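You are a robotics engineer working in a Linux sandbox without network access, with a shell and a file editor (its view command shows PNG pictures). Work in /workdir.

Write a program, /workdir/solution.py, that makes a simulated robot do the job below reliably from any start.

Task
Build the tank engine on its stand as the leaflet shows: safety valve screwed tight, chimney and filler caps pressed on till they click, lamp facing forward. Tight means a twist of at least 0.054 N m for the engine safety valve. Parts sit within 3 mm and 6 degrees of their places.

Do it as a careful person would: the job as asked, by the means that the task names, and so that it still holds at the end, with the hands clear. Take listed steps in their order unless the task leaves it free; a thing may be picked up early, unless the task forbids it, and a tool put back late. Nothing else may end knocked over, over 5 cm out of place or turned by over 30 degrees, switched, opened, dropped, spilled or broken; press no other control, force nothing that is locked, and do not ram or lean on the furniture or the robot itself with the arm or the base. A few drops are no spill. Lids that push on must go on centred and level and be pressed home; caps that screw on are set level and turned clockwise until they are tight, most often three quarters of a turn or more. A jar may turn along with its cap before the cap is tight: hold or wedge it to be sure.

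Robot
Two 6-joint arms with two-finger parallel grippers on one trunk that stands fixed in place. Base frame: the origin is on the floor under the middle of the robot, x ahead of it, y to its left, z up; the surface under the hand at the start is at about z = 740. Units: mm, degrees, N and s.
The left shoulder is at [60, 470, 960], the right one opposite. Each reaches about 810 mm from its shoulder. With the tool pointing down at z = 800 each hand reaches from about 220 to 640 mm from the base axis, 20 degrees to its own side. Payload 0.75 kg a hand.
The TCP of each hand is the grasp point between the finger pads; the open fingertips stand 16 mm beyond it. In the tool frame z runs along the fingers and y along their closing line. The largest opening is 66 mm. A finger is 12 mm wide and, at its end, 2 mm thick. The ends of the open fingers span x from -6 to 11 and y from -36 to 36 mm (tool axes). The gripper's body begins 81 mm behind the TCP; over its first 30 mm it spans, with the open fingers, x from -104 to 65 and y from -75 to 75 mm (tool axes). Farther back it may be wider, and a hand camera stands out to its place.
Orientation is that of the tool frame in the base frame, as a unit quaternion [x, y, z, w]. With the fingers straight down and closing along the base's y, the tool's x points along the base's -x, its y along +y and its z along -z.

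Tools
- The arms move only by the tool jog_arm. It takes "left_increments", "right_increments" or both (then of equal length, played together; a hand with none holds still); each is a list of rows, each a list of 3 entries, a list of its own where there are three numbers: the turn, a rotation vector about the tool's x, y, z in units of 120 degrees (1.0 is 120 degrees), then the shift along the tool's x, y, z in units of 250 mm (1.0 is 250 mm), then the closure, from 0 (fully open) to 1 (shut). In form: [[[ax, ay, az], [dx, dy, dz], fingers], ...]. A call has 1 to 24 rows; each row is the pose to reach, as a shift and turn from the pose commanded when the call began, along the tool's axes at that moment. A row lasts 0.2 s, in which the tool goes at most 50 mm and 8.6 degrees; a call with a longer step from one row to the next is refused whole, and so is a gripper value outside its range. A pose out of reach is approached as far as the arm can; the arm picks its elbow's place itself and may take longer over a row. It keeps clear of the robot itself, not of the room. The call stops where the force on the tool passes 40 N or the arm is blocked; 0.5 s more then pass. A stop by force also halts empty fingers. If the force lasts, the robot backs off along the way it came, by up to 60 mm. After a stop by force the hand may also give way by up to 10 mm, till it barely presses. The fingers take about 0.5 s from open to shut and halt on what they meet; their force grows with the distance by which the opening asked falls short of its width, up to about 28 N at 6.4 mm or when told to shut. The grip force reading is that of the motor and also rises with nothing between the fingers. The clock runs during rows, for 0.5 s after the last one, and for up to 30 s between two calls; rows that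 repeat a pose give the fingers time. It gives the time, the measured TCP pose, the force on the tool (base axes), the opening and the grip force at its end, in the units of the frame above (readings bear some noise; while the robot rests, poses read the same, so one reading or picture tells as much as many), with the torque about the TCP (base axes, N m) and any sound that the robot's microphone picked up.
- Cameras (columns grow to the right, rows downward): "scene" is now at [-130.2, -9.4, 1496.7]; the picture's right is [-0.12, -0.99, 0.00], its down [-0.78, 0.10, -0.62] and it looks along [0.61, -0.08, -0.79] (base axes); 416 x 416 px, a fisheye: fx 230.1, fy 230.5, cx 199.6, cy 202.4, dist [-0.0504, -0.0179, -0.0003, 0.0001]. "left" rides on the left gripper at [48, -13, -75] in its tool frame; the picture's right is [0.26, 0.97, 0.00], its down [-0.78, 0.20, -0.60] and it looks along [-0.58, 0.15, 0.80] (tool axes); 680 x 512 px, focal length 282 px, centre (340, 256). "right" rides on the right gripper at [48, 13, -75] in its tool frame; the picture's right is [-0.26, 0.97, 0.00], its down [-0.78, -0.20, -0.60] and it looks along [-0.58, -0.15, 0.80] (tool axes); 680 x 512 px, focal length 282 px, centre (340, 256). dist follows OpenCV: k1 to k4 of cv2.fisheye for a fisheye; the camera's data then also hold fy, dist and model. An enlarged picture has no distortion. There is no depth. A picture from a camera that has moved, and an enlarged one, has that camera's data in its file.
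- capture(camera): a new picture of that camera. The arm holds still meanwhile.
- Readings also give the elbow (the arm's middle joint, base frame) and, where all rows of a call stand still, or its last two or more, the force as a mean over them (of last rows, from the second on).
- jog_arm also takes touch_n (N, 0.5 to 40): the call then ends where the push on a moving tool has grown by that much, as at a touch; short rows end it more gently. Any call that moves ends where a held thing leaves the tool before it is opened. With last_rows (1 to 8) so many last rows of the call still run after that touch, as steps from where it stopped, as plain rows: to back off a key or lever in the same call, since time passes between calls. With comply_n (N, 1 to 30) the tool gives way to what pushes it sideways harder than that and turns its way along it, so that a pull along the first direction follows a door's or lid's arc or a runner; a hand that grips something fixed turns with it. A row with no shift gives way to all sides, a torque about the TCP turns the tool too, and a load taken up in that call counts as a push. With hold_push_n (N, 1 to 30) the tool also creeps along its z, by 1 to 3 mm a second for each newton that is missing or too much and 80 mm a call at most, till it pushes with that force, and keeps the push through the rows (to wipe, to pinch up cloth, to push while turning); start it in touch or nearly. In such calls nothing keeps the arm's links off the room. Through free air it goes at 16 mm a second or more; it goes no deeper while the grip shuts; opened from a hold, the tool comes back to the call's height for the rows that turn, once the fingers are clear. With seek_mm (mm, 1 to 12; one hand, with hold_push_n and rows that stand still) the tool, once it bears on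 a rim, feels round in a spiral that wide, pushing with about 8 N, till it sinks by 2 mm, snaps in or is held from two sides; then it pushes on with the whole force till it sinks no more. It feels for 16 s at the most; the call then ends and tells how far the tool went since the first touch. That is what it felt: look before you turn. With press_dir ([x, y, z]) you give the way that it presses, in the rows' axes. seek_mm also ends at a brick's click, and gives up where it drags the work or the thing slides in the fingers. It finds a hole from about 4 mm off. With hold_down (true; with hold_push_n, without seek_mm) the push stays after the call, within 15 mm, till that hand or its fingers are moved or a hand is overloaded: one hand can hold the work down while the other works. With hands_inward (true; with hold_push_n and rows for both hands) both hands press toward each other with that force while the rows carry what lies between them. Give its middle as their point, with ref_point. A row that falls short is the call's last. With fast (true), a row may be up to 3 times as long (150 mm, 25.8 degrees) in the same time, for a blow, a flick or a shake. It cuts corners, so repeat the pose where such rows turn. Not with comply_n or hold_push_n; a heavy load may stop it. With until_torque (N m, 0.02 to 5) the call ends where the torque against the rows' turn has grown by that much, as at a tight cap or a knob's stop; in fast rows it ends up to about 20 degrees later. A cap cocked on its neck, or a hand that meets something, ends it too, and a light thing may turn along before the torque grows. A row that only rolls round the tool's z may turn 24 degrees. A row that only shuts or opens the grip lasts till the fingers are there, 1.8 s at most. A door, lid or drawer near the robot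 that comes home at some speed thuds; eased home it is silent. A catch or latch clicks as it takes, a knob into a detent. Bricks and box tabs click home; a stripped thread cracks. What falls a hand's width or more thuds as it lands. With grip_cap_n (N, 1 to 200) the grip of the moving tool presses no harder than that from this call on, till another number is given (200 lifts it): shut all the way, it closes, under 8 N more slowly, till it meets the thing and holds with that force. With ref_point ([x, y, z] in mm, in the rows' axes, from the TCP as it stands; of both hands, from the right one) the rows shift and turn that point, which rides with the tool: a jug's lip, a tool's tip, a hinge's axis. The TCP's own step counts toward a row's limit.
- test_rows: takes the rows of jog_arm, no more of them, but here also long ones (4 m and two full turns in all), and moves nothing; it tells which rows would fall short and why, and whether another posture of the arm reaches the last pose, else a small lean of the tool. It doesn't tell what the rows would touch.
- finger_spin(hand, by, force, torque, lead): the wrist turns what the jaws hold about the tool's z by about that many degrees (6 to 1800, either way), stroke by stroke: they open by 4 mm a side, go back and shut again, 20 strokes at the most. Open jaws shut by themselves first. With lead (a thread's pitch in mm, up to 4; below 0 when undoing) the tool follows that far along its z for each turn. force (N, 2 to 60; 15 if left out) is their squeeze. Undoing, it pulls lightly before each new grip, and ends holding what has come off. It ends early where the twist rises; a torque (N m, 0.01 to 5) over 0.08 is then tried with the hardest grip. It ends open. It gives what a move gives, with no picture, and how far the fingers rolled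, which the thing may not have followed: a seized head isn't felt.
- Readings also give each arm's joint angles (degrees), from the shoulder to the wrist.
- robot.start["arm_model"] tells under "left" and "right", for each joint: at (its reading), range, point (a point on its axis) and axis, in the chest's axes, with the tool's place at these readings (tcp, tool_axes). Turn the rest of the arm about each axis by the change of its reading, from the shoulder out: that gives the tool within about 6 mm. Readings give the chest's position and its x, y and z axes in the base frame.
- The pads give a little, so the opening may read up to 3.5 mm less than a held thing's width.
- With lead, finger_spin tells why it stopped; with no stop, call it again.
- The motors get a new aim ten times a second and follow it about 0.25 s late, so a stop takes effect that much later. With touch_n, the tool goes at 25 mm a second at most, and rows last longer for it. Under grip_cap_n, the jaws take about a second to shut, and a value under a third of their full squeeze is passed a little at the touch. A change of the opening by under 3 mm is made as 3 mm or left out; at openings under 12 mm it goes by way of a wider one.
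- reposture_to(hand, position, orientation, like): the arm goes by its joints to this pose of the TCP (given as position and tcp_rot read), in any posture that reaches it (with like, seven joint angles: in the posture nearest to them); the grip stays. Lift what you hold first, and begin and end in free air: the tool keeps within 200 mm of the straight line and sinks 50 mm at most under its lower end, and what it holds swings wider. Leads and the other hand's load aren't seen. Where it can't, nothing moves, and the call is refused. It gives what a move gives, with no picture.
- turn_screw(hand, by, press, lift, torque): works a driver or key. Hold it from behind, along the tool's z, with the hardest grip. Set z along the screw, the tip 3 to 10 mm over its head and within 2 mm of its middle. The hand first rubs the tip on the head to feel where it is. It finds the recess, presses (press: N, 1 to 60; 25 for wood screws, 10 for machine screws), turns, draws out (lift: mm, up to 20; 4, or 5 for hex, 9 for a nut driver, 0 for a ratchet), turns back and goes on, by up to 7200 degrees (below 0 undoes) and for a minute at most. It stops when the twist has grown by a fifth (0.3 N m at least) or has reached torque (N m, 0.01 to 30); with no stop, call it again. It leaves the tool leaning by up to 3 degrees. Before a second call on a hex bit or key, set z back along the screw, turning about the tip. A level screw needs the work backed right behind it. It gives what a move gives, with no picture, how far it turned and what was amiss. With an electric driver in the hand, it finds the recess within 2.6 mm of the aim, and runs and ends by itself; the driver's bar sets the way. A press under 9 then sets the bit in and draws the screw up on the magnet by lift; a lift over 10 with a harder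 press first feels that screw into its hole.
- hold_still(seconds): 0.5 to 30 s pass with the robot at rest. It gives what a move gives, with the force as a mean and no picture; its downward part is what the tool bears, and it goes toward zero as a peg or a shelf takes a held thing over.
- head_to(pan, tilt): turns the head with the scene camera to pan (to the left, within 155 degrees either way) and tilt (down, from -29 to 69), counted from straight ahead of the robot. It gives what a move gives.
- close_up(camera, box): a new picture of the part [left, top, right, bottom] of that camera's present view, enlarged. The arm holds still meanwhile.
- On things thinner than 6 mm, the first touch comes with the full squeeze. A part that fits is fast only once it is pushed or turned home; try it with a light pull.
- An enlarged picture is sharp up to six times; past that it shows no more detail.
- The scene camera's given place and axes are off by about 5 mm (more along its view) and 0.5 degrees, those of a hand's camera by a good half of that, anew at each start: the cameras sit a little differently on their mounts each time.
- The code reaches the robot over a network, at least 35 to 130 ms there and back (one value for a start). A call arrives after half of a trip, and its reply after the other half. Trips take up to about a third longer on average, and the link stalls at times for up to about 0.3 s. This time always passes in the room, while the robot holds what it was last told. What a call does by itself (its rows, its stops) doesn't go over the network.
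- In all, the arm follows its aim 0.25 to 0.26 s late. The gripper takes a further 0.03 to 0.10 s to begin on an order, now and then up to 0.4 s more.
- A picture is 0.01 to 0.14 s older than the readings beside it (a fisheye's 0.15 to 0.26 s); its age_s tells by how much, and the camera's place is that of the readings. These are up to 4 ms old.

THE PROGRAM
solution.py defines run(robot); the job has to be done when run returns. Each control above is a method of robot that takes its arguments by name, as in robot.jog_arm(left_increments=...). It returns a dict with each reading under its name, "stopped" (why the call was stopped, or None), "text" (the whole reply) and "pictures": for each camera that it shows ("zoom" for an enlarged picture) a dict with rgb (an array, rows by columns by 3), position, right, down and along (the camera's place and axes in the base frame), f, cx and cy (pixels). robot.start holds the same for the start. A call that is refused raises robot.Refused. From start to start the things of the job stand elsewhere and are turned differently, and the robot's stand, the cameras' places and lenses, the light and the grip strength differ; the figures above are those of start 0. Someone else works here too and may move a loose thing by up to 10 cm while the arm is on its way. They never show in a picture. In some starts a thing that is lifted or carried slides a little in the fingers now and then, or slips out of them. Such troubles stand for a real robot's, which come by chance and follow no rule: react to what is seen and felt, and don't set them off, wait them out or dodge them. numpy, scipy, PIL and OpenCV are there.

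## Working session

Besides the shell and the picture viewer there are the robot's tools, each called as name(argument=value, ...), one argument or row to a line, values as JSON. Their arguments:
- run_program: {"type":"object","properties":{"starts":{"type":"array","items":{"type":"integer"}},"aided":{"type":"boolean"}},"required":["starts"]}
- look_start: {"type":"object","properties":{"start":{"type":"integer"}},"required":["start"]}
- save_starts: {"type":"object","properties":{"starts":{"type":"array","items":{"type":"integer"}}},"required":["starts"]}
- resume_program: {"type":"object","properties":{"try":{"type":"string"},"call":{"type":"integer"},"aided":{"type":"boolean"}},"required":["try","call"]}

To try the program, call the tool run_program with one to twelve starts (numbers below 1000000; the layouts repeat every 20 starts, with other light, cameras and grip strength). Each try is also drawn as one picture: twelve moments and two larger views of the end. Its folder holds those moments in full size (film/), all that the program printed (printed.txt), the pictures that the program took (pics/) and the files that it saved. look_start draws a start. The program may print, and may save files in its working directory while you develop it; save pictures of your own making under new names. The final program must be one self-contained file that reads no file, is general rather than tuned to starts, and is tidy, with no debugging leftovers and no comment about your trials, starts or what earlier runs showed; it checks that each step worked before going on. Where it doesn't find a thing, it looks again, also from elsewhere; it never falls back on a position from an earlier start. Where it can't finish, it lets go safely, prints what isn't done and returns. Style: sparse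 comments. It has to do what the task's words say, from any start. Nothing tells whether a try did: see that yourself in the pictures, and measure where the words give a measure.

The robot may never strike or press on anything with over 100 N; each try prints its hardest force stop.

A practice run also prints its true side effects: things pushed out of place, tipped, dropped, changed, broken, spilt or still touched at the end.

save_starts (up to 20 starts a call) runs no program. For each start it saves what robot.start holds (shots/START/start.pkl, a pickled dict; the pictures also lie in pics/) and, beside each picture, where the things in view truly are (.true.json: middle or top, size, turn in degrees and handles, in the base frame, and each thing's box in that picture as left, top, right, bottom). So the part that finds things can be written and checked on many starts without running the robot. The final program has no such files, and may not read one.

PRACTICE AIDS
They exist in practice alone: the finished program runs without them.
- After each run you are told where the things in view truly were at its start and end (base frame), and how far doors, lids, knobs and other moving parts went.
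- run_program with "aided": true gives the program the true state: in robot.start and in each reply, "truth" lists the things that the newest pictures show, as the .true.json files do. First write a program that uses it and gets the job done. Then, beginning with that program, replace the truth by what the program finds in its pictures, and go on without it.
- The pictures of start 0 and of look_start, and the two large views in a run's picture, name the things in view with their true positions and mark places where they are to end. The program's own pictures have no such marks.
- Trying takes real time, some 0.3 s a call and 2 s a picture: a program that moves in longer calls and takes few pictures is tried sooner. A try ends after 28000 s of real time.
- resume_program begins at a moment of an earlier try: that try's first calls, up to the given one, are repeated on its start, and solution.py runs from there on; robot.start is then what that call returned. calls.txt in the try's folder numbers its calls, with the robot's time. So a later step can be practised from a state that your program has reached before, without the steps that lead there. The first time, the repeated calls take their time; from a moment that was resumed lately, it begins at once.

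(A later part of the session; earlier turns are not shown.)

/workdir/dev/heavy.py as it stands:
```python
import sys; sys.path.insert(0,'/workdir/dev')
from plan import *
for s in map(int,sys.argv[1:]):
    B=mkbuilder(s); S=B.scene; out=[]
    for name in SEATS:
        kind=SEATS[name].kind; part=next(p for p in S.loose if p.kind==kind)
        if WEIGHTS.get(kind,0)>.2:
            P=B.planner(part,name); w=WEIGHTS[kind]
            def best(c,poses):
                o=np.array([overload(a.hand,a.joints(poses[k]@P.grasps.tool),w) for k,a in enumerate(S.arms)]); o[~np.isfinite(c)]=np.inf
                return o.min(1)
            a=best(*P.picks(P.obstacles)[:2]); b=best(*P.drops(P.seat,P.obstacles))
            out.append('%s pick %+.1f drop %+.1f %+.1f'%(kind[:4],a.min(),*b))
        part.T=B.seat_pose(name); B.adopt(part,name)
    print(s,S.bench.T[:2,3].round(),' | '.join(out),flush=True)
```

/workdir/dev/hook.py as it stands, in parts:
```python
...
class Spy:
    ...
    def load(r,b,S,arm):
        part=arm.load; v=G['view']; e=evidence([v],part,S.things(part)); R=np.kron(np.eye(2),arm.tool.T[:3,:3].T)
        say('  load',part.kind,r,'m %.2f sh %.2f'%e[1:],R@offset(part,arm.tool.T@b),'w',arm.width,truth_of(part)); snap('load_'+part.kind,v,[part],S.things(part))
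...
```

```bash
cd /workdir && sed -i 's/part=next(p for p in S.loose if p.kind==kind)/part=next((p for p in S.loose if p.kind==kind),None)\n        if part is None: part=Body(kind,SHAPES[kind],B.seat_pose(name)); S.loose.append(part)/' dev/heavy.py && (timeout 500 python3 dev/heavy.py 2 3 4 5 6 7 8 9 10 > /tmp/a.txt & timeout 500 python3 dev/heavy.py 11 12 13 14 15 16 17 18 19 > /tmp/b.txt; wait; cat /tmp/a.txt /tmp/b.txt)
```

```text
2 [530.  20.] chas pick -1.0 drop +1.3 +2.1 | smok pick -2.7 drop -2.4 +0.8 | boil pick -2.7 drop -0.3 -0.5
3 [530. -30.] chas pick -2.3 drop +2.1 +1.3 | smok pick +0.0 drop -1.7 -0.1 | boil pick -1.8 drop +0.5 -1.2
4 [ 480. -130.] chas pick -4.2 drop +3.2 -1.3 | smok pick +0.7 drop -1.0 -2.3 | boil pick -2.7 drop +1.2 -3.6
5 [480.  70.] chas pick -2.8 drop -0.6 +2.2 | smok pick -2.3 drop -4.1 +1.1 | boil pick -1.7 drop -2.0 -0.4
6 [480.  20.] chas pick -1.8 drop +0.3 +1.2 | smok pick -0.2 drop -3.4 +0.1 | boil pick -2.6 drop -1.3 -1.3
7 [530.  20.] chas pick -1.1 drop +1.3 +2.1 | smok pick +0.8 drop -2.4 +0.8 | boil pick -3.4 drop -0.3 -0.5
8 [480. -30.] chas pick -1.9 drop +1.2 +0.3 | smok pick +0.6 drop -2.6 -0.6 | boil pick -3.2 drop -0.5 -2.1
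9 [530. -80.] chas pick -2.0 drop +3.1 +0.5 | smok pick -1.9 drop -1.0 -0.8 | boil pick +0.9 drop +1.2 -1.9
10 [480. -30.] chas pick -1.9 drop +1.2 +0.3 | smok pick -3.0 drop -2.6 -0.6 | boil pick -2.7 drop -0.5 -2.1
11 [530.  20.] chas pick -1.0 drop +1.3 +2.1 | smok pick -2.3 drop -2.4 +0.8 | boil pick -1.7 drop -0.3 -0.5
12 [530.  20.] chas pick -1.0 drop +1.3 +2.1 | smok pick +0.3 drop -2.4 +0.8 | boil pick -2.2 drop -0.3 -0.5
13 [480.  70.] chas pick -2.8 drop -0.6 +2.2 | smok pick -1.1 drop -4.1 +1.1 | boil pick -3.1 drop -2.0 -0.4
14 [ 530. -180.] chas pick -3.7 drop +inf -0.8 | smok pick +inf drop +0.6 -2.4 | boil pick +0.0 drop +inf -3.4
15 [480. -30.] chas pick -1.9 drop +1.2 +0.3 | smok pick -1.4 drop -2.6 -0.6 | boil pick -2.9 drop -0.5 -2.1
16 [530. -80.] chas pick -2.0 drop +3.1 +0.5 | smok pick -0.4 drop -1.0 -0.8 | boil pick -4.3 drop +1.2 -1.9
17 [530. -80.] chas pick -2.0 drop +3.1 +0.5 | smok pick +0.3 drop -1.0 -0.8 | boil pick -2.7 drop +1.2 -1.9
18 [ 480. -130.] chas pick -3.9 drop +3.2 -1.3 | smok pick -0.4 drop -1.0 -2.3 | boil pick -1.2 drop +1.2 -3.6
19 [480.  70.] chas pick -2.8 drop -0.6 +2.2 | smok pick -2.5 drop -4.1 +1.1 | boil pick -3.5 drop -2.0 -0.4
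```

```bash
cd /workdir && for d in runs/029_start*; do grep -B3 "didn't go down" $d/trace.txt | grep -E "creep|>>>" | sed "s|^|${d#runs/029_} |" | cut -c1-150; done; cat dev/dv.py | head -80; cat dev/replay.py
```

```text
start13 288 514s     creep [1.9, -1.0, 20.1] [-0.7, -0.8, 0.5] F 12
start13 289 516s >>> chassis: the chassis didn't go down
start14 748 1174s     creep [3.3, 1.7, 8.6] [0.4, -0.8, 0.2] F 18
start14 749 1176s >>> bunker: the bunker didn't go down
start17 375 568s     creep [1.2, 1.4, 5.5] [0.5, -0.3, 0.1] F 8
start17 376 570s >>> lamp: the lamp didn't go down
start2 162 211s     creep [3.1, -2.1, 27.4] [-0.9, -1.3, -0.2] F 8
start2 163 213s >>> chassis: the chassis didn't go down
start2 806 1373s     creep [3.2, 0.5, 5.9] [-0.1, -1.2, 0.3] F 15
start2 807 1376s >>> cab: the cab didn't go down
start3 469 681s     creep [1.7, -1.5, 5.3] [-0.7, -0.6, 0.2] F 13
start3 470 683s >>> smokebox: the smokebox didn't go down
start3 482 697s     creep [0.5, -1.3, 5.0] [-0.7, -0.3, 0.2] F 9
start3 483 699s >>> smokebox: the smokebox didn't go down
start3 510 730s     creep [1.1, -3.8, 6.5] [-1.0, -0.5, 0.1] F 16
start3 511 731s >>> smokebox: the smokebox didn't go down
start3 523 745s     creep [0.8, -1.9, 5.4] [-1.1, -0.0, 0.3] F 14
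start3 524 747s >>> smokebox: the smokebox didn't go down
start3 592 836s     creep [0.7, -1.6, 7.3] [-0.4, -0.4, -0.1] F 3
start3 593 839s >>> boiler: the boiler didn't go down
start3 1059 1710s     creep [0.7, 0.4, 3.7] [0.1, -0.8, -0.1] F 6
start3 1060 1712s >>> chimney: the chimney didn't go down
start3 1074 1729s     creep [0.8, -0.1, 3.7] [0.2, -0.5, 0.0] F 6
start3 1075 1731s >>> chimney: the chimney didn't go down
start3 1109 1786s     creep [0.6, 1.5, 3.0] [0.5, -0.7, 0.3] F 6
start3 1110 1788s >>> chimney: the chimney didn't go down
start3 1123 1803s     creep [-0.1, 0.5, 2.8] [0.2, -0.6, 0.3] F 11
start3 1124 1804s >>> chimney: the chimney didn't go down
start3 1154 1853s     creep [0.7, 2.3, 3.4] [0.4, -0.7, -0.0] F 6
start3 1155 1855s >>> chimney: the chimney didn't go down
start3 1170 1873s     creep [1.3, 0.8, 2.8] [0.6, -0.6, -0.0] F 7
start3 1171 1875s >>> chimney: the chimney didn't go down
start3 1205 1929s     creep [0.7, 1.9, 2.7] [0.1, -0.9, 0.2] F 7
start3 1206 1930s >>> chimney: the chimney didn't go down
start5 206 342s     creep [1.8, -0.5, 19.4] [-1.0, -0.7, 0.7] F 15
start5 207 344s >>> chassis: the chassis didn't go down
start7 193 280s     creep [2.2, -0.9, 27.9] [-0.4, -0.6, 0.1] F 5
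start7 194 282s >>> chassis: the chassis didn't go down
start7 203 292s     creep [1.0, -2.8, 27.5] [-1.0, -0.6, -0.3] F 8
start7 204 294s >>> chassis: the chassis didn't go down
start8 163 195s     creep [3.0, 1.7, 27.6] [1.0, -0.5, -0.1] F 7
start8 164 196s >>> chassis: the chassis didn't go down
start8 246 305s     creep [2.3, -2.6, 5.0] [-1.1, -0.5, 0.4] F 13
start8 247 307s >>> right tank: the right tank didn't go down
start9 248 385s     creep [1.4, 1.8, 30.7] [0.7, -0.3, -0.3] F 4
start9 249 387s >>> chassis: the chassis didn't go down
start9 283 434s     creep [1.0, 5.1, 18.2] [1.4, -1.2, 0.8] F 16
start9 284 436s >>> chassis: the chassis didn't go down
import sys,pickle,time,json,glob,os
os.environ['OMP_NUM_THREADS']=os.environ['OPENBLAS_NUM_THREADS']='1'
sys.path.insert(0,'/workdir/src')
from d_vision import *
np.set_printoptions(linewidth=200,suppress=True,precision=2)
NAMES={'wheelset':'wheelset','engine chassis':'chassis','side tank':'tank','smokebox':'smokebox','engine boiler':'boiler','gas tank':'gas tank','engine cab':'cab','coal bunker':'bunker','cab roof':'roof','steam dome':'steam dome','sand dome':'sand dome','head lamp':'lamp','footplate toolbox':'toolbox','engine safety valve':'valve','engine chimney':'chimney','filler cap':'cap'}
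def campose(pic): return frame(Rotation.from_matrix(np.array([pic[k] for k in('right','down','along')]).T).as_matrix(),pic['position'])
def mkview(pic,cam,screens=()): return View(pic['rgb'],pic['f'],(pic['cx'],pic['cy']),cam,screens)
def hand_bodies(h,width=66,T=np.eye(4)):
    tool=Body('palm',SHAPES['palm'],T); cam=Camera(camera_mount(h),tool)
    F=[Body('finger',SHAPES['finger'],shift(0,width/2,0),tool),Body('finger',SHAPES['other finger'],shift(0,-width/2,0),tool)]
    return tool,cam,F
def draw(view,bodies,others=(),scale=1,crop=None,match=True,count=900,gamma=.75,size=None):
    im=view.levels[0]; o=np.zeros(2)
    if crop is not None:
        uv=view.project(apply(crop.T,crop.shape.corners)); c=(uv.min(0)+uv.max(0))/2; r=(uv.max(0)-uv.min(0)).max()*.6+4
        o=c-r; scale=size/(2*r)
        im=cv2.warpAffine(im,np.array([[scale,0,-(o[0]-.5)*scale-.5],[0,scale,-(o[1]-.5)*scale-.5]]),(size,size),flags=cv2.INTER_CUBIC)
    elif scale!=1: im=cv2.resize(im,None,fx=scale,fy=scale,interpolation=cv2.INTER_CUBIC)
    im=(255*(im/255.)**gamma).astype(np.uint8).copy()
    for l in outlines([view],bodies,others,1,count):
        b=l.edges.match(np.zeros(len(l.points)),.8)[1]
        for (u,v),w in zip((view.project(l.points)-o)*scale-.5,b):
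            if abs(u)<5000 and abs(v)<5000: cv2.circle(im,(int(u*8),int(v*8)),8,(0,255,255) if w>.5 else (255,0,255),-1,cv2.LINE_AA,3)
    return im
def save(im,f='/workdir/v/a.png'): cv2.imwrite(f,im[:,:,::-1])
def grid(ims,cols,labels=None):
    h=max(i.shape[0] for i in ims); w=max(i.shape[1] for i in ims); ims=[np.pad(i,((0,h-i.shape[0]),(0,w-i.shape[1]),(0,0))) for i in ims]
    for i,t in zip(ims,labels or []): cv2.putText(i,str(t),(3,14),0,.5,(255,255,0),1,cv2.LINE_AA)
    while len(ims)%cols: ims.append(ims[0]*0)
    return np.vstack([np.hstack(ims[i:i+cols]) for i in range(0,len(ims),cols)])
def truths(L):
    T={}
    for l in L:
        t=l.get('truth') or []
        for x in (t['things'] if isinstance(t,dict) else t):
            if x['name'] in NAMES: T.setdefault((NAMES[x['name']],*np.round(np.array(x['centre'][:2])/8).tolist()),x)
    return list(T.values())
def truth_body(x,az=0):
    k=NAMES[x['name']]; s=SHAPES[k]; R=about('z',x['yaw']+180)
    if k!='wheelset' and x['tilt']>1: R=rot(x['tilt']*np.array([np.cos(np.radians(az)),np.sin(np.radians(az)),0]))@R
    return Body(k,s,frame(R,np.array(x['centre'])-R@s.middle))
def support(views,seen,others=(),count=200):
    L=outlines(views,seen,others,1.2,count)
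    return sum(l.borne_out(1.5) for l in L)/max(1e-9,sum(l.spacing.sum() for l in L))
def watchdog(seconds):
    import faulthandler; faulthandler.dump_traceback_later(seconds,exit=True,file=open('watchdog.txt','w'))
LOG=[]
def experiment(seconds):
    def wrap(f):
        def run(robot):
            import traceback; watchdog(seconds)
            try: f(robot)
            except Exception: print(traceback.format_exc()[-900:])
            finally: pickle.dump(LOG,open('log.pkl','wb'))
        return run
    return wrap
from hook import *
import re
def rundir(r,s): return glob.glob('/workdir/runs/%03d_start%s'%(int(r),s))[0]
@cache
def picmap(d):
    F=sorted((f for f in glob.glob(d+'/pics/*.json') if not os.path.basename(f).startswith('000') and 'true' not in f),key=lambda f:int(os.path.basename(f).split('_')[0]))
    N=[int(l.split()[0]) for l in open(d+'/calls.txt') if 'capture' in l or 'close_up' in l]
    return dict(zip(N[::-1],F[::-1]))
def picture(d,n):
    f=picmap(d)[n]; p=json.load(open(f)); p['rgb']=cv2.imread(f[:-4]+'png')[:,:,::-1].copy(); p['name']=f.split('_')[-1][:-5]; return p
def looks(r,s):
    d=rundir(r,s)
    for f in sorted(glob.glob(d+'/s/*_look.pkl')):
        n=int(os.path.basename(f)[:4]); B=restore(f); p=picture(d,n); arm=B.scene.arms[HANDS.index(p['name'])]; arm.picture=p
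        yield n,B,arm,view_of(p,arm.camera,arm.fingers)
def zoomed(d,n,arm):
    z=picture(d,n); c=Camera(frame((inv(pose_of(arm.picture))@pose_of(z))[:3,:3]),arm.camera); c.balance=arm.camera.balance; return view_of(z,c,arm.fingers)
```

```bash
cd /workdir && grep -E "SEATED|FITTED|>>>|plan|load" runs/029_start3/trace.txt | awk '$1>440' | cut -c1-175 | head -90; tail -3 runs/029_start3/printed.txt
```

```text
446 651s  plan smokebox left cost 1.23 final tilts 30 30 w 48.00 0.1s
459 668s   load smokebox True m 0.76 sh 1.00 [-0.2, -0.1, -0.3, -0.3, -0.7, 0.6] w 47.00 truth-me [-3.4, 0.9, -0.0] t0 y-89.0
459 668s  plan smokebox left cost 0.70 final tilts 29 31 w 47.00 0.0s
462 672s   load smokebox True m 0.79 sh 1.00 [-0.1, 0.0, -0.0, 0.0, -0.1, -0.1] w 47.00 truth-me [-2.2, 1.9, -0.5] t2 y-90.0
470 683s >>> smokebox: the smokebox didn't go down
470 683s  plan smokebox left cost 0.71 final tilts 31 31 w 47.00 0.0s
473 685s   load smokebox True m 0.80 sh 1.00 [0.2, 0.1, -0.1, -0.4, -2.6, -0.4] w 47.00 truth-me [-2.4, 1.8, -0.2] t1 y-90.0
483 699s >>> smokebox: the smokebox didn't go down
483 699s  plan smokebox left cost 5.81 stage [493. 255. 749.] tilts 33 33 w 47.00 1.1s
486 703s   load smokebox True m 0.79 sh 1.00 [-0.0, 0.0, -0.0, -0.3, -1.6, -0.3] w 47.00 truth-me [-3.5, 2.4, -0.7] t1 y-110.0
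490 709s  plan smokebox left cost 1.25 final tilts 30 30 w 48.00 0.1s
500 717s   load smokebox True m 0.79 sh 1.00 [0.2, 0.0, -0.3, 0.4, -0.4, 0.1] w 47.00 truth-me [-3.6, 2.0, -0.3] t0 y-110.0
500 717s  plan smokebox left cost 0.79 final tilts 29 30 w 47.00 0.0s
503 720s   load smokebox True m 0.80 sh 1.00 [-0.1, -0.0, -0.1, -0.0, -0.1, 0.2] w 47.00 truth-me [-2.2, 2.0, -0.8] t2 y-90.0
511 731s >>> smokebox: the smokebox didn't go down
511 731s  plan smokebox left cost 0.85 final tilts 30 30 w 47.00 0.0s
514 733s   load smokebox True m 0.79 sh 1.00 [0.2, 0.0, -0.3, 0.0, -2.9, -0.1] w 47.00 truth-me [-2.5, 1.7, -0.5] t1 y-90.0
524 747s >>> smokebox: the smokebox didn't go down
524 747s  plan smokebox left cost 5.87 stage [493. 255. 749.] tilts 33 33 w 47.00 1.1s
527 751s   load smokebox True m 0.77 sh 1.00 [0.1, 0.1, -0.2, -0.5, -2.9, -0.3] w 47.00 truth-me [-3.9, 1.7, 0.0] t1 y-110.0
531 757s  plan smokebox left cost 1.30 final tilts 30 30 w 48.00 0.1s
541 766s   load smokebox True m 0.78 sh 1.00 [0.2, -0.1, -0.1, 0.9, -0.2, 0.8] w 47.00 truth-me [-3.7, 2.0, -0.2] t0 y-110.0
541 766s  plan smokebox left cost 0.92 final tilts 28 30 w 47.00 0.0s
544 770s   load smokebox True m 0.79 sh 1.00 [-0.0, 0.0, -0.0, 0.0, 0.1, -0.1] w 47.00 truth-me [-2.7, 1.6, -0.5] t2 y-90.0
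559 789s SEATED smokebox m 0.73 [-0.6, -0.1, 0.3] [-0.1, -0.5, 0.0] hd 89 views 2 truth-me [-1.8, 2.6, 0.2] t0 y-90.0 cpu 55 wall 1032
559 789s FITTED smokebox
559 789s  plan boiler left cost 5.66 final tilts 45 45 w 42.00 0.2s
569 803s   load boiler True m 0.80 sh 1.00 [0.2, 0.0, -0.0, -0.1, 0.3, -0.3] w 41.40 truth-me [-3.3, 2.2, -0.1] t0 y-93.0
569 803s  plan boiler left cost 2.93 final tilts 45 45 w 41.40 0.1s
571 808s   load boiler True m 0.80 sh 1.00 [-0.0, 0.0, -0.0, -0.1, -0.1, -0.1] w 41.40 truth-me [-2.2, 2.5, 0.2] t0 y-91.0
593 839s >>> boiler: the boiler didn't go down
593 839s  plan boiler left cost 2.98 final tilts 43 44 w 41.40 0.1s
595 842s   load boiler True m 0.79 sh 1.00 [0.4, -0.0, -0.3, 0.0, 2.5, 0.0] w 41.40 truth-me [-2.5, 3.2, 0.6] t4 y-90.0
602 852s >>> boiler: the left arm stopped: stopped in row 4 (left hand): the force on the tool passed its limit at 40 N (the readings are from after the stop); the commanded p
604 855s  plan boiler left cost 3.15 final tilts 38 42 w 41.40 0.1s
605 857s >>> boiler: the left arm stopped: stopped in row 6 (left hand): the force on the tool passed its limit at 40 N (the readings are from after the stop); the commanded p
607 860s  plan boiler left cost 3.16 final tilts 34 42 w 41.40 0.1s
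608 862s >>> boiler: the left arm stopped: stopped in row 9 (left hand): the force on the tool passed its limit at 40 N (the readings are from after the stop); the commanded p
610 865s  plan boiler left cost 3.17 final tilts 32 42 w 41.40 0.1s
612 869s   load boiler True m 0.79 sh 1.00 [0.7, 0.0, -0.6, 0.1, 3.1, 0.2] w 41.40 truth-me [-2.7, 2.7, -0.2] t4 y-91.0
615 875s >>> boiler: something is in the hand's way
615 875s  plan boiler left cost 3.92 final tilts 38 39 w 41.40 0.1s
616 878s >>> boiler: the left arm stopped: stopped in row 9 (left hand): the force on the tool passed its limit at 40 N (the readings are from after the stop); the commanded p
618 880s  plan boiler left cost 3.93 final tilts 34 39 w 41.40 0.1s
619 884s >>> boiler: the left arm stopped: stopped in row 11 (left hand): the force on the tool passed its limit at 40 N (the readings are from after the stop); the commanded 
628 900s  plan bunker right cost 0.41 final tilts 7 8 w 18.50 0.0s
632 907s  plan bunker right cost 0.41 final tilts 8 7 w 18.50 0.0s
647 927s   load bunker True m 0.74 sh 1.00 [-1.0, 0.3, 1.1, 0.5, -2.5, -0.3] w 18.10 truth-me [-0.9, 3.4, -4.1] t1 y-10.0
647 927s  plan bunker right cost 0.20 final tilts 8 10 w 18.10 0.0s
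651 936s   load bunker True m 0.71 sh 1.00 [0.6, -0.2, 0.3, 0.7, 2.2, 0.4] w 18.10 truth-me [-1.7, 3.7, -4.5] t2 y-91.0
668 955s SEATED bunker m 0.83 [0.5, -0.3, 0.0] [0.8, 0.4, -0.4] hd -91 views 2 truth-me [-1.6, 2.5, -0.7] t0 y-90.0 cpu 58 wall 1253
668 955s FITTED bunker
668 955s  plan gas tank right cost 2.84 final tilts 23 23 w 25.50 0.3s
679 967s   load gas tank True m 0.48 sh 1.00 [-0.5, 0.2, 0.4, -0.0, -0.4, 0.1] w 24.60 truth-me [-1.4, 3.7, -2.3] t0 y61.0
679 967s  plan gas tank right cost 0.49 final tilts 22 23 w 24.60 0.1s
683 978s   load gas tank True m 0.67 sh 1.00 [-0.0, -0.0, -0.1, -0.1, 0.0, 0.0] w 24.60 truth-me [-1.8, 2.2, -2.7] t1 y148.0
702 1000s SEATED gas tank m 0.80 [0.9, 0.6, 1.2] [1.6, -0.6, -0.2] hd -87 views 2 truth-me [-1.3, 3.3, -0.4] t0 y148.0 cpu 60 wall 1335
702 1000s FITTED gas tank
702 1000s  plan cab right cost 0.91 final tilts 22 23 w 45.00 0.1s
711 1010s   load cab True m 0.71 sh 1.00 [-0.5, -0.6, -0.1, 0.8, 0.1, 0.5] w 44.50 truth-me [-0.8, 2.9, -0.1] t1 y157.0
711 1010s  plan cab right cost 0.57 final tilts 22 23 w 44.50 0.0s
714 1021s   load cab True m 0.70 sh 1.00 [-0.0, -0.0, 0.1, 0.0, 0.1, -0.0] w 44.50 truth-me [-1.5, 2.9, 0.3] t0 y89.0
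738 1050s SEATED cab m 0.79 [-0.1, -0.0, 0.8] [0.1, 0.1, 0.2] hd -90 views 2 truth-me [-1.4, 3.1, 0.6] t0 y90.0 cpu 62 wall 1420
738 1050s FITTED cab
738 1050s  plan roof right cost 1.13 final tilts 15 15 w 17.80 0.1s
748 1067s   load roof True m 0.82 sh 0.72 [0.0, 0.0, -0.7, 0.2, -0.2, 0.1] w 17.20 truth-me [-0.1, 1.9, -0.1] t1 y-143.0
748 1067s  plan roof right cost 0.28 final tilts 15 15 w 17.20 0.0s
751 1076s   load roof True m 0.77 sh 0.72 [-0.1, 0.0, -0.0, 0.0, -0.1, -0.0] w 17.20 truth-me [-1.5, 2.9, -0.7] t0 y90.0
769 1098s SEATED roof m 0.85 [0.3, 0.7, 1.4] [-0.3, 0.8, 0.0] hd -90 views 2 truth-me [-1.1, 3.2, 0.1] t0 y90.0 cpu 63 wall 1507
769 1098s FITTED roof
769 1098s  plan cap left cost 25.81 final tilts 37 35 w 15.00 3.7s
769 1098s  plan cap right cost 19.41 stage [360.  -0. 749.] tilts 15 15 w 15.00 4.8s
783 1132s   load cap True m 0.45 sh 1.00 [-0.8, -0.1, 0.1, -0.3, -0.2, -0.0] w 13.80 
783 1132s  plan cap right cost 17.49 stage [360.  -0. 749.] tilts 15 15 w 13.80 4.9s
787 1145s   load cap True m 0.73 sh 1.00 [-0.0, -0.1, -0.0, 0.0, -0.1, 0.2] w 13.80 
791 1152s  plan cap left cost 25.81 final tilts 37 35 w 15.00 3.9s
791 1152s  plan cap left cost 13.00 final tilts 45 43 w 15.00 5.0s
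802 1179s   load cap True m 0.70 sh 1.00 [-0.4, 0.2, 0.7, 0.0, -0.7, 0.1] w 13.90 truth-me [-1.9, 2.7, 1.3] t1 y154.0
802 1179s  plan cap left cost 6.32 final tilts 45 43 w 13.90 2.4s
805 1186s   load cap True m 0.70 sh 1.00 [0.1, 0.0, -0.0, 0.0, -0.2, 0.1] w 13.90 truth-me [-2.0, 4.2, 0.5] t6 y-168.0
831 1227s SEATED right filler cap m 0.78 [-0.1, 0.0, -0.3] [-0.1, -0.3, 0.2] hd -74 views 1 truth-me [-1.9, 3.1, 0.7] t0 y-167.0 cpu 94 wall 1714
831 1227s FITTED right filler cap
831 1227s  plan cap left cost 14.92 final tilts 37 38 w 15.00 6.0s
831 1227s  plan boiler left cost 10.69 stage [392.  64. 749.] tilts 20 15 w 42.00 2.0s
834 1244s  plan cap left cost 7.34 final tilts 45 45 w 15.00 5.0s
848 1265s   load cap True m 0.76 sh 1.00 [0.4, 0.0, -0.1, -0.0, 0.2, -0.0] w 13.80 truth-me [-2.1, 2.9, -0.0] t0 y6.0
848 1265s  plan cap left cost 1.26 final tilts 45 45 w 13.80 4.5s
852 1281s   load cap True m 0.78 sh 1.00 [-0.1, -0.0, 0.1, -0.0, -0.0, 0.2] w 13.80 truth-me [-2.8, 1.9, -0.1] t0 y57.0
887 1343s  plan cap none 5.4s
887 1343s >>> left filler cap: there is no way to bring the left filler cap to its place
undone ['boiler', 'safety valve', 'sand dome', 'steam dome', 'left filler cap', 'chimney'] cpu 237 MB 202
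```

```bash
cd /workdir && awk '$1>1025 && $1<1130' runs/029_start3/trace.txt | grep -v follow | cut -c1-175 | head -50; for d in runs/029_start*; do grep -B2 -E "press (True|False)" $d/trace.txt | grep -E "creep|press" | sed "s|^|${d#runs/029_} |" | cut -c1-150; done
```

```text
1027 1662s   load chimney True m 0.80 sh 0.99 [-0.2, -0.0, -0.1, -0.3, -0.2, -0.3] w 14.60 truth-me [-1.1, 2.5, -1.5] t90 y154.0
1031 1667s     creep [1.8, 0.0, 0.8] [-0.2, -0.5, 0.0] F 15
1032 1670s     grip 28.60 w 28.60 f 0.00 [-0.1, 0.2, -0.0]
1033 1672s  plan chimney right cost 3.82 final tilts 32 60 w 15.50 0.3s
1036 1676s   exam chimney True m 0.79 sh 1.00 [1.4, 0.9, -1.0, 4.9, -0.7, -0.5] up 0.06 riv [] truth-me [-1.0, 1.3, -0.8] t87 y152.0
1038 1679s    settle [[-0.6, -0.9, -0.6]] calls 2
1040 1681s     creep [-0.3, -0.5, -0.6] [0.1, 0.1, -0.1] F 4
1041 1682s     grip 0.00 w 14.60 f 32.70 [0.2, -0.2, -0.2]
1044 1684s   load chimney True m 0.73 sh 0.93 [-0.1, -0.0, 0.6, 0.3, -0.7, -0.6] w 14.60 truth-me [-1.3, 1.8, -0.1] t88 y159.0
1044 1684s  plan chimney right cost 1.98 final tilts 27 61 w 14.60 0.1s
1048 1694s   load chimney True m 0.67 sh 0.94 [-0.0, -0.1, 0.4, 0.2, 0.6, 0.0] w 14.60 truth-me [-2.3, 2.7, -0.5] t0 y31.0
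1056 1707s    settle [[-0.3, 1.2, 0.2], [-0.3, 1.2, 0.2]] calls 8
1059 1710s     creep [0.7, 0.4, 3.7] [0.1, -0.8, -0.1] F 6
1060 1712s >>> chimney: the chimney didn't go down
1060 1712s  plan chimney right cost 1.93 final tilts 60 60 w 14.60 0.1s
1063 1713s   load chimney True m 0.67 sh 0.94 [0.0, -0.0, 0.1, 0.4, -0.1, -0.2] w 14.60 truth-me [-2.4, 2.1, -0.1] t2 y31.0
1071 1726s    settle [[-0.4, -0.4, -1.0], [-0.4, -0.4, -1.0]] calls 8
1074 1729s     creep [0.8, -0.1, 3.7] [0.2, -0.5, 0.0] F 6
1075 1731s >>> chimney: the chimney didn't go down
1075 1731s  plan chimney right cost 9.61 stage [ 408. -349.  761.] tilts 60 31 w 14.60 0.9s
1079 1742s   load chimney True m 0.74 sh 0.94 [0.0, 0.1, -0.5, -0.1, -0.4, -0.1] w 14.60 truth-me [-1.1, 1.8, -0.2] t92 y171.0
1081 1745s     creep [0.9, 0.5, 0.6] [0.0, -0.1, -0.1] F 8
1082 1748s     grip 24.60 w 24.60 f 0.10 [-0.0, -0.0, 0.1]
1083 1750s  plan chimney right cost 3.81 final tilts 32 60 w 15.50 0.3s
1086 1751s   exam chimney True m 0.79 sh 1.00 [-0.1, -0.6, -1.0, 4.3, -2.1, 0.4] up 0.06 riv [] truth-me [-0.7, 1.4, -0.6] t87 y135.0
1088 1755s    settle [[-0.9, -0.8, -0.6]] calls 2
1089 1756s     creep [0.4, 0.6, 0.5] [0.2, -0.1, -0.0] F 4
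1090 1757s     grip 0.00 w 14.60 f 33.10 [-0.2, -0.3, -0.4]
1093 1758s   load chimney True m 0.73 sh 0.94 [0.1, -0.0, 0.1, 0.3, -0.4, 0.0] w 14.60 truth-me [-0.6, 2.1, -0.4] t87 y134.0
1093 1758s  plan chimney right cost 1.95 final tilts 27 61 w 14.60 0.1s
1097 1770s   load chimney True m 0.68 sh 0.94 [0.0, -0.1, 0.4, 0.5, 0.5, -0.2] w 14.60 truth-me [-2.9, 2.9, -0.1] t0 y32.0
1105 1782s    settle [[0.3, -0.6, 0.5], [0.3, -0.6, 0.5]] calls 8
1109 1786s     creep [0.6, 1.5, 3.0] [0.5, -0.7, 0.3] F 6
1110 1788s >>> chimney: the chimney didn't go down
1110 1788s  plan chimney right cost 1.93 final tilts 60 60 w 14.60 0.2s
1112 1789s    look right [0.3, -0.8, -0.3, 0.1, 0.0, 0.1]
1113 1789s   load chimney True m 0.67 sh 0.94 [0.0, -0.0, -0.1, 0.6, -0.2, -0.3] w 14.60 truth-me [-2.8, 3.3, -0.2] t1 y32.0
1119 1799s    settle [[-0.2, -0.5, -0.2], [-0.2, -0.5, -0.2]] calls 6
1123 1803s     creep [-0.1, 0.5, 2.8] [0.2, -0.6, 0.3] F 11
1124 1804s >>> chimney: the chimney didn't go down
1124 1804s  plan chimney right cost 9.60 stage [ 408. -349.  761.] tilts 60 32 w 14.60 1.0s
1128 1816s   load chimney True m 0.73 sh 0.94 [-0.0, 0.1, -0.3, -0.0, -0.4, -0.3] w 14.60 truth-me [-1.0, 1.5, -0.1] t92 y169.0
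start0 838 1346s     creep [0.2, 0.2, -0.1] [0.1, 0.1, -0.1] F 5
start0 840 1349s    press True [-0.2, -0.3, -1.2] calls 2
start0 870 1403s     creep [-0.0, 0.5, -0.8] [0.0, 0.0, 0.1] F 4
start0 879 1415s    press False [-0.5, -0.7, -4.1] calls 9
start0 890 1431s     creep [0.3, -0.3, -0.2] [0.2, -0.2, 0.1] F 7
start0 892 1433s    press True [-0.2, 0.0, -1.1] calls 2
start0 920 1472s     creep [0.4, -1.1, -2.0] [0.1, -0.1, -0.1] F 4
start0 923 1477s    press True [-1.2, -0.7, -1.2] calls 3
start11 961 1619s     creep [-0.3, 0.1, 0.2] [-0.0, -0.2, 0.1] F 4
start11 963 1622s    press True [-0.7, -0.4, -1.2] calls 2
start11 1002 1686s     creep [0.5, -0.5, -0.6] [0.2, 0.1, 0.4] F 8
start11 1004 1688s    press True [0.2, 0.1, -1.1] calls 2
start11 1031 1728s     creep [-0.4, 0.1, -0.8] [-0.2, 0.2, -0.3] F 3
start11 1035 1735s    press True [1.1, -1.2, -3.7] calls 4
start13 998 1778s     creep [0.6, 0.0, 0.2] [-0.2, -0.4, -0.0] F 9
start13 1000 1780s    press True [-0.6, 0.7, -1.2] calls 2
start13 1058 1930s     creep [-0.6, -0.6, 0.1] [-0.0, 0.1, -0.4] F 4
start13 1063 1936s    press True [0.6, 0.4, -3.7] calls 5
start14 890 1360s     creep [-0.3, -0.5, 0.2] [-0.1, 0.2, -0.0] F 5
start14 892 1363s    press True [-0.1, -0.3, -1.5] calls 2
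start14 934 1434s     creep [-0.5, -1.2, 0.7] [-0.0, 0.2, -0.1] F 4
start14 936 1437s    press True [0.1, 0.9, -1.0] calls 2
start17 890 1335s     creep [1.5, -2.0, 0.9] [-1.2, -0.8, 0.5] F 11
start17 892 1338s    press True [-0.8, 0.6, -0.7] calls 2
start17 930 1408s     creep [0.3, -0.8, 0.8] [0.1, 0.1, -0.0] F 5
start17 932 1410s    press True [-0.1, -0.0, -2.3] calls 2
start17 956 1446s     creep [-0.6, -0.3, 0.3] [-0.3, 0.4, -0.1] F 4
start17 961 1453s    press True [0.6, -0.8, -4.9] calls 5
start2 910 1528s     creep [-0.8, -0.7, 0.2] [-0.1, -0.1, -0.1] F 6
start2 912 1532s    press True [-0.8, 0.5, -1.4] calls 2
start2 953 1605s     creep [-0.1, -0.5, 0.1] [-0.2, -0.0, 0.2] F 5
start2 955 1607s    press True [-0.4, 0.7, -1.3] calls 2
start2 1012 1690s     creep [-0.6, -0.1, -0.9] [-0.2, 0.3, 0.1] F 9
start2 1015 1695s    press True [0.3, -0.9, -1.3] calls 3
start3 824 1218s     creep [-0.3, 0.2, 0.6] [-0.1, -0.0, -0.1] F 7
start3 828 1225s    press True [-0.4, 0.1, -1.7] calls 4
start5 618 941s     creep [-0.7, -0.4, 0.5] [0.0, 0.1, -0.1] F 4
start5 620 944s    press True [0.4, -0.1, -1.2] calls 2
start5 701 1142s     creep [0.1, -0.5, -0.6] [-0.2, -0.1, 0.2] F 3
start5 704 1145s    press True [-0.0, -0.4, -2.8] calls 3
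start8 795 1195s     creep [-0.6, -0.4, 0.1] [0.0, -0.1, -0.0] F 3
start8 797 1198s    press True [-0.2, -0.1, -1.4] calls 2
start8 839 1278s     creep [-1.0, -1.0, -0.4] [0.1, -0.2, 0.0] F 4
start8 841 1281s    press True [-0.6, 0.7, -1.0] calls 2
start8 872 1323s     creep [-0.3, 0.6, -1.9] [0.0, -0.1, 0.4] F 3
start8 875 1327s    press True [0.3, -1.7, -1.7] calls 3
```

```bash
cd /workdir && cat dev/show.py; python3 dev/show.py 29 3 1047 1048 1062 1063; python3 - <<'E'
import pickle,re
L=pickle.load(open('/workdir/runs/029_start3/log.pkl','rb')); T=dict(L[0])
for n in range(1054,1061):
    if n in T: print(n,[l for l in T[n].split('\n') if l.startswith(('right_pos','right_force','right_joint','heard'))])
E
```

```text
import sys,glob,cv2,numpy as np
run=glob.glob('/workdir/runs/%03d_start%s'%(int(sys.argv[1]),sys.argv[2]))[0]; ims=[]
for a in sys.argv[3:]:
    for f in sorted(glob.glob(run+'/o/%s*.jpg'%(a.zfill(4) if a.isdigit() else '*'+a))):
        im=cv2.imread(f); s=min(680/im.shape[1],512/im.shape[0]) if im.shape[1]<1500 else 1; im=cv2.resize(im,None,fx=s,fy=s,interpolation=cv2.INTER_AREA); cv2.putText(im,f.split('/')[-1][:-4],(4,16),0,.55,(0,255,255),2); ims.append(im)
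h=max(i.shape[0] for i in ims); w=max(i.shape[1] for i in ims); ims=[np.pad(i,((0,h-i.shape[0]),(0,w-i.shape[1]),(0,0))) for i in ims]; c=1 if w>1500 else min(len(ims),2 if len(ims)==4 else 3)
while len(ims)%c: ims.append(ims[0]*0)
cv2.imwrite('/workdir/v/a.png',np.vstack([np.hstack(ims[i:i+c]) for i in range(0,len(ims),c)]))
1054 ['right_position: [518.4, 49.9, 911.5]', 'right_force: [0.9, 3.3, 1.7]', 'right_joint angles: [57.0, 48.2, 0.0, 62.2, -66.7, 33.4, -98.8]']
1055 ['right_position: [522.1, 44.6, 921.5]', 'right_force: [-0.7, -1.2, -5.5]', 'right_joint angles: [56.6, 47.3, 0.0, 62.0, -65.2, 34.5, -100.8]']
1056 ['right_position: [518.4, 47.1, 910.9]', 'right_force: [0.0, 1.1, 2.5]', 'right_joint angles: [56.9, 48.0, 0.0, 63.0, -67.7, 33.5, -97.6]']
1057 ['right_position: [518.2, 47.6, 905.4]', 'right_force: [0.2, -1.0, 1.1]', 'right_joint angles: [57.0, 48.5, 0.0, 63.0, -68.6, 33.3, -96.6]']
1058 ['right_position: [518.3, 48.3, 904.7]', 'right_force: [0.8, 0.1, 4.8]', 'right_joint angles: [57.0, 48.7, 0.0, 63.0, -69.4, 33.2, -95.7]']
1059 ['right_position: [518.6, 48.5, 904.7]', 'right_force: [0.2, 2.0, 5.4]', 'right_joint angles: [57.0, 48.7, 0.0, 63.2, -70.5, 33.1, -94.7]']
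1060 ['right_position: [518.7, 46.9, 921.1]', 'right_force: [-0.3, -1.4, -5.7]', 'right_joint angles: [57.0, 47.2, 0.0, 62.2, -65.5, 34.4, -100.2]']
```

View /workdir/v/a.png

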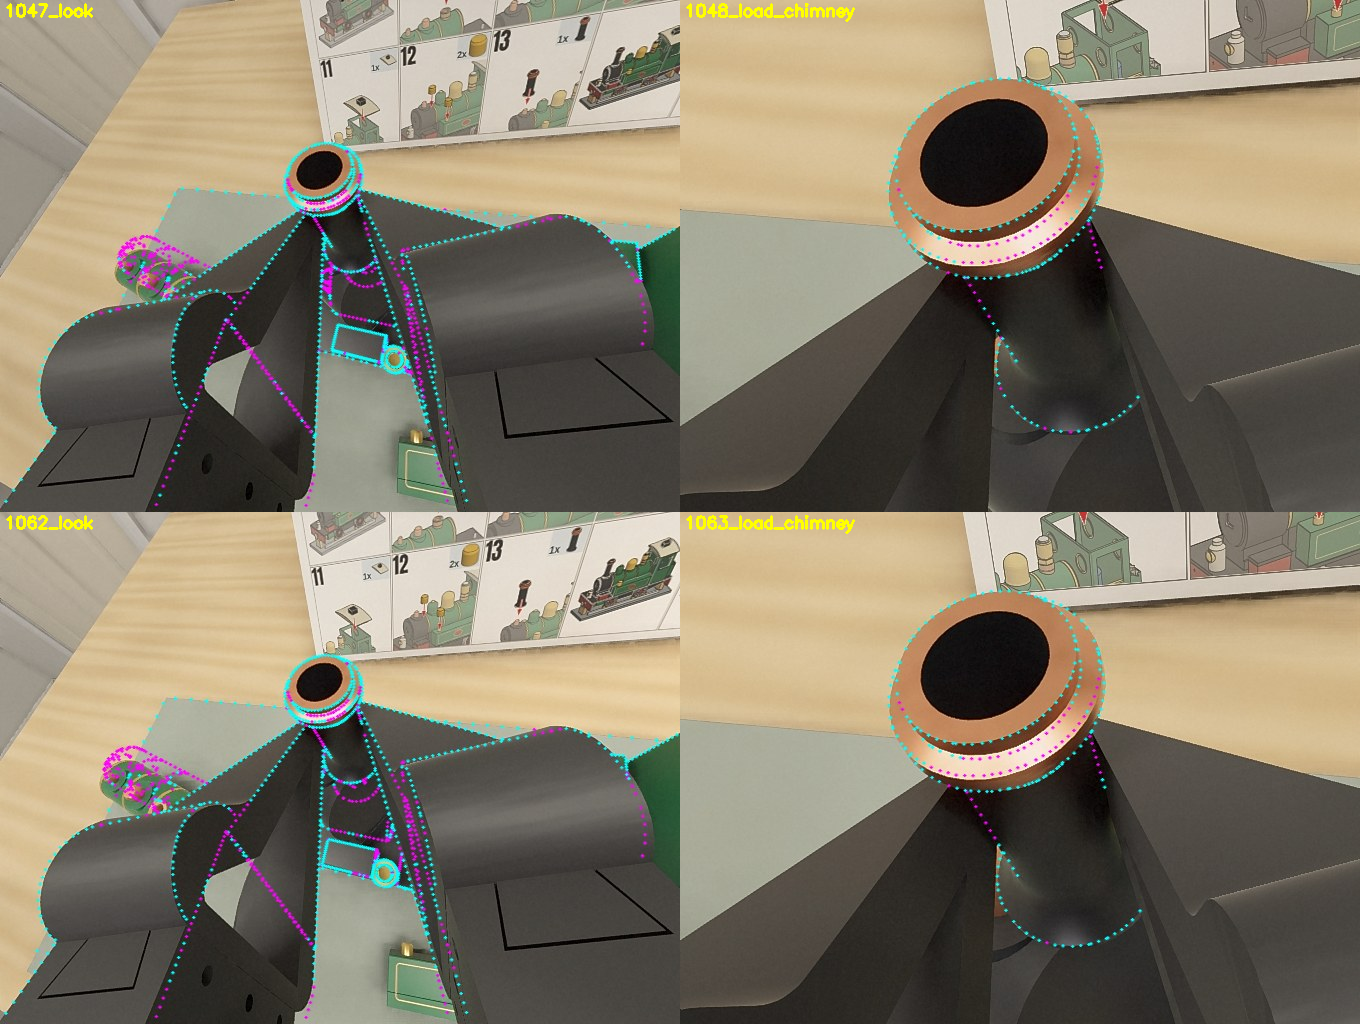

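```bash
cd /workdir && awk '$1>848 && $1<892' runs/029_start3/trace.txt | cut -c1-175; python3 dev/show.py 29 3 851 852 874 875 876 877 878 879 880 881 882 883 884 885 886 887
```

```text
850 1281s     follow cap [0.8, 0.8, 0.0] q3 70 F 3
852 1281s   load cap True m 0.78 sh 1.00 [-0.1, -0.0, 0.1, -0.0, -0.0, 0.2] w 13.80 truth-me [-2.8, 1.9, -0.1] t0 y57.0
853 1283s     follow cap [-0.5, 0.3, 0.9] q3 70 F 11
854 1284s     follow cap [-1.0, 0.9, -1.8] q3 71 F 2
855 1286s     follow cap [-0.4, -1.2, 1.1] q3 70 F 5
856 1287s     follow cap [0.4, -0.5, -0.3] q3 70 F 3
856 1287s    settle [[-0.3, 0.4, 0.3], [-0.3, 0.4, 0.3]] calls 4
859 1290s     creep [-0.6, 0.0, -1.9] [-0.1, 0.2, 0.1] F 2
860 1292s     grip 27.80 w 27.80 f 0.10 [0.1, -0.2, -0.7]
861 1294s     follow None [0.5, -1.2, 1.8] q3 76 F 11
863 1302s     follow None [-0.5, -0.6, -1.5] q3 44 F 17
866 1302s   exam cap True m 0.58 sh 0.74 [-4.7, 19.6, -27.2, -13.7, -19.3, 0.2] up 0.92 riv [1, 1] truth-me [-2.7, 2.6, -2.7] t180 y-34.0
867 1306s     follow None [-1.4, -1.6, -2.2] q3 103 F 4
869 1306s   exam cap True m 0.71 sh 0.99 [2.9, -0.5, -3.4, 6.9, 15.5, -1.1] up 0.99 riv [3] truth-me [-5.5, 3.1, 0.8] t180 y-34.0
870 1311s     follow None [-0.7, 0.1, -2.1] q3 85 F 10
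872 1311s   exam cap False m 0.14 sh 0.73 [0.0, 0.0, 0.0, 0.0, 0.0, 0.0] up 0.99 riv [3] truth-me [-5.5, 3.1, 0.8] t180 y-34.0
872 1311s found [] missing ['cap']
873 1318s     follow None [-0.2, -0.3, 1.0] q3 110 F 6
874 1320s     follow None [-2.4, -1.0, -0.2] q3 92 F 9
875 1320s    look right NOT LOCATED
875 1320s found [] missing ['cap']
876 1324s     follow None [0.4, 0.1, -1.0] q3 60 F 14
877 1324s found [] missing ['cap']
878 1328s     follow None [-0.1, 1.0, 0.2] q3 110 F 8
879 1333s     follow None [-0.8, -1.9, -1.5] q3 62 F 7
880 1333s found ['cap'] missing []
881 1333s   exam cap True m 0.65 sh 0.81 [-0.0, 0.6, 1.0, 1.9, -0.7, -0.3] up 0.95 riv [3] truth-me [-1.9, 1.7, -1.2] t180 y-34.0
882 1338s     follow None [-0.6, -0.1, -2.1] q3 42 F 16
884 1338s   exam cap True m 0.68 sh 1.00 [0.7, -0.4, -1.4, 151.1, 56.0, 1.7] up -1.00 riv [10] 
885 1343s     follow None [0.2, -1.2, 0.5] q3 75 F 13
887 1343s   exam cap True m 0.72 sh 0.79 [-0.3, -0.7, 0.4, -0.1, 0.1, 0.1] up -1.00 riv [] 
887 1343s  plan cap none 5.4s
887 1343s >>> left filler cap: there is no way to bring the left filler cap to its place
888 1353s     follow None [0.4, -0.0, -1.3] q3 58 F 13
890 1353s   exam cap True m 0.67 sh 1.00 [-0.1, 0.7, 0.1, 0.4, -1.7, -0.4] up -1.00 riv [3] 
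891 1359s     follow None [0.6, 0.1, 0.9] q3 64 F 13
```

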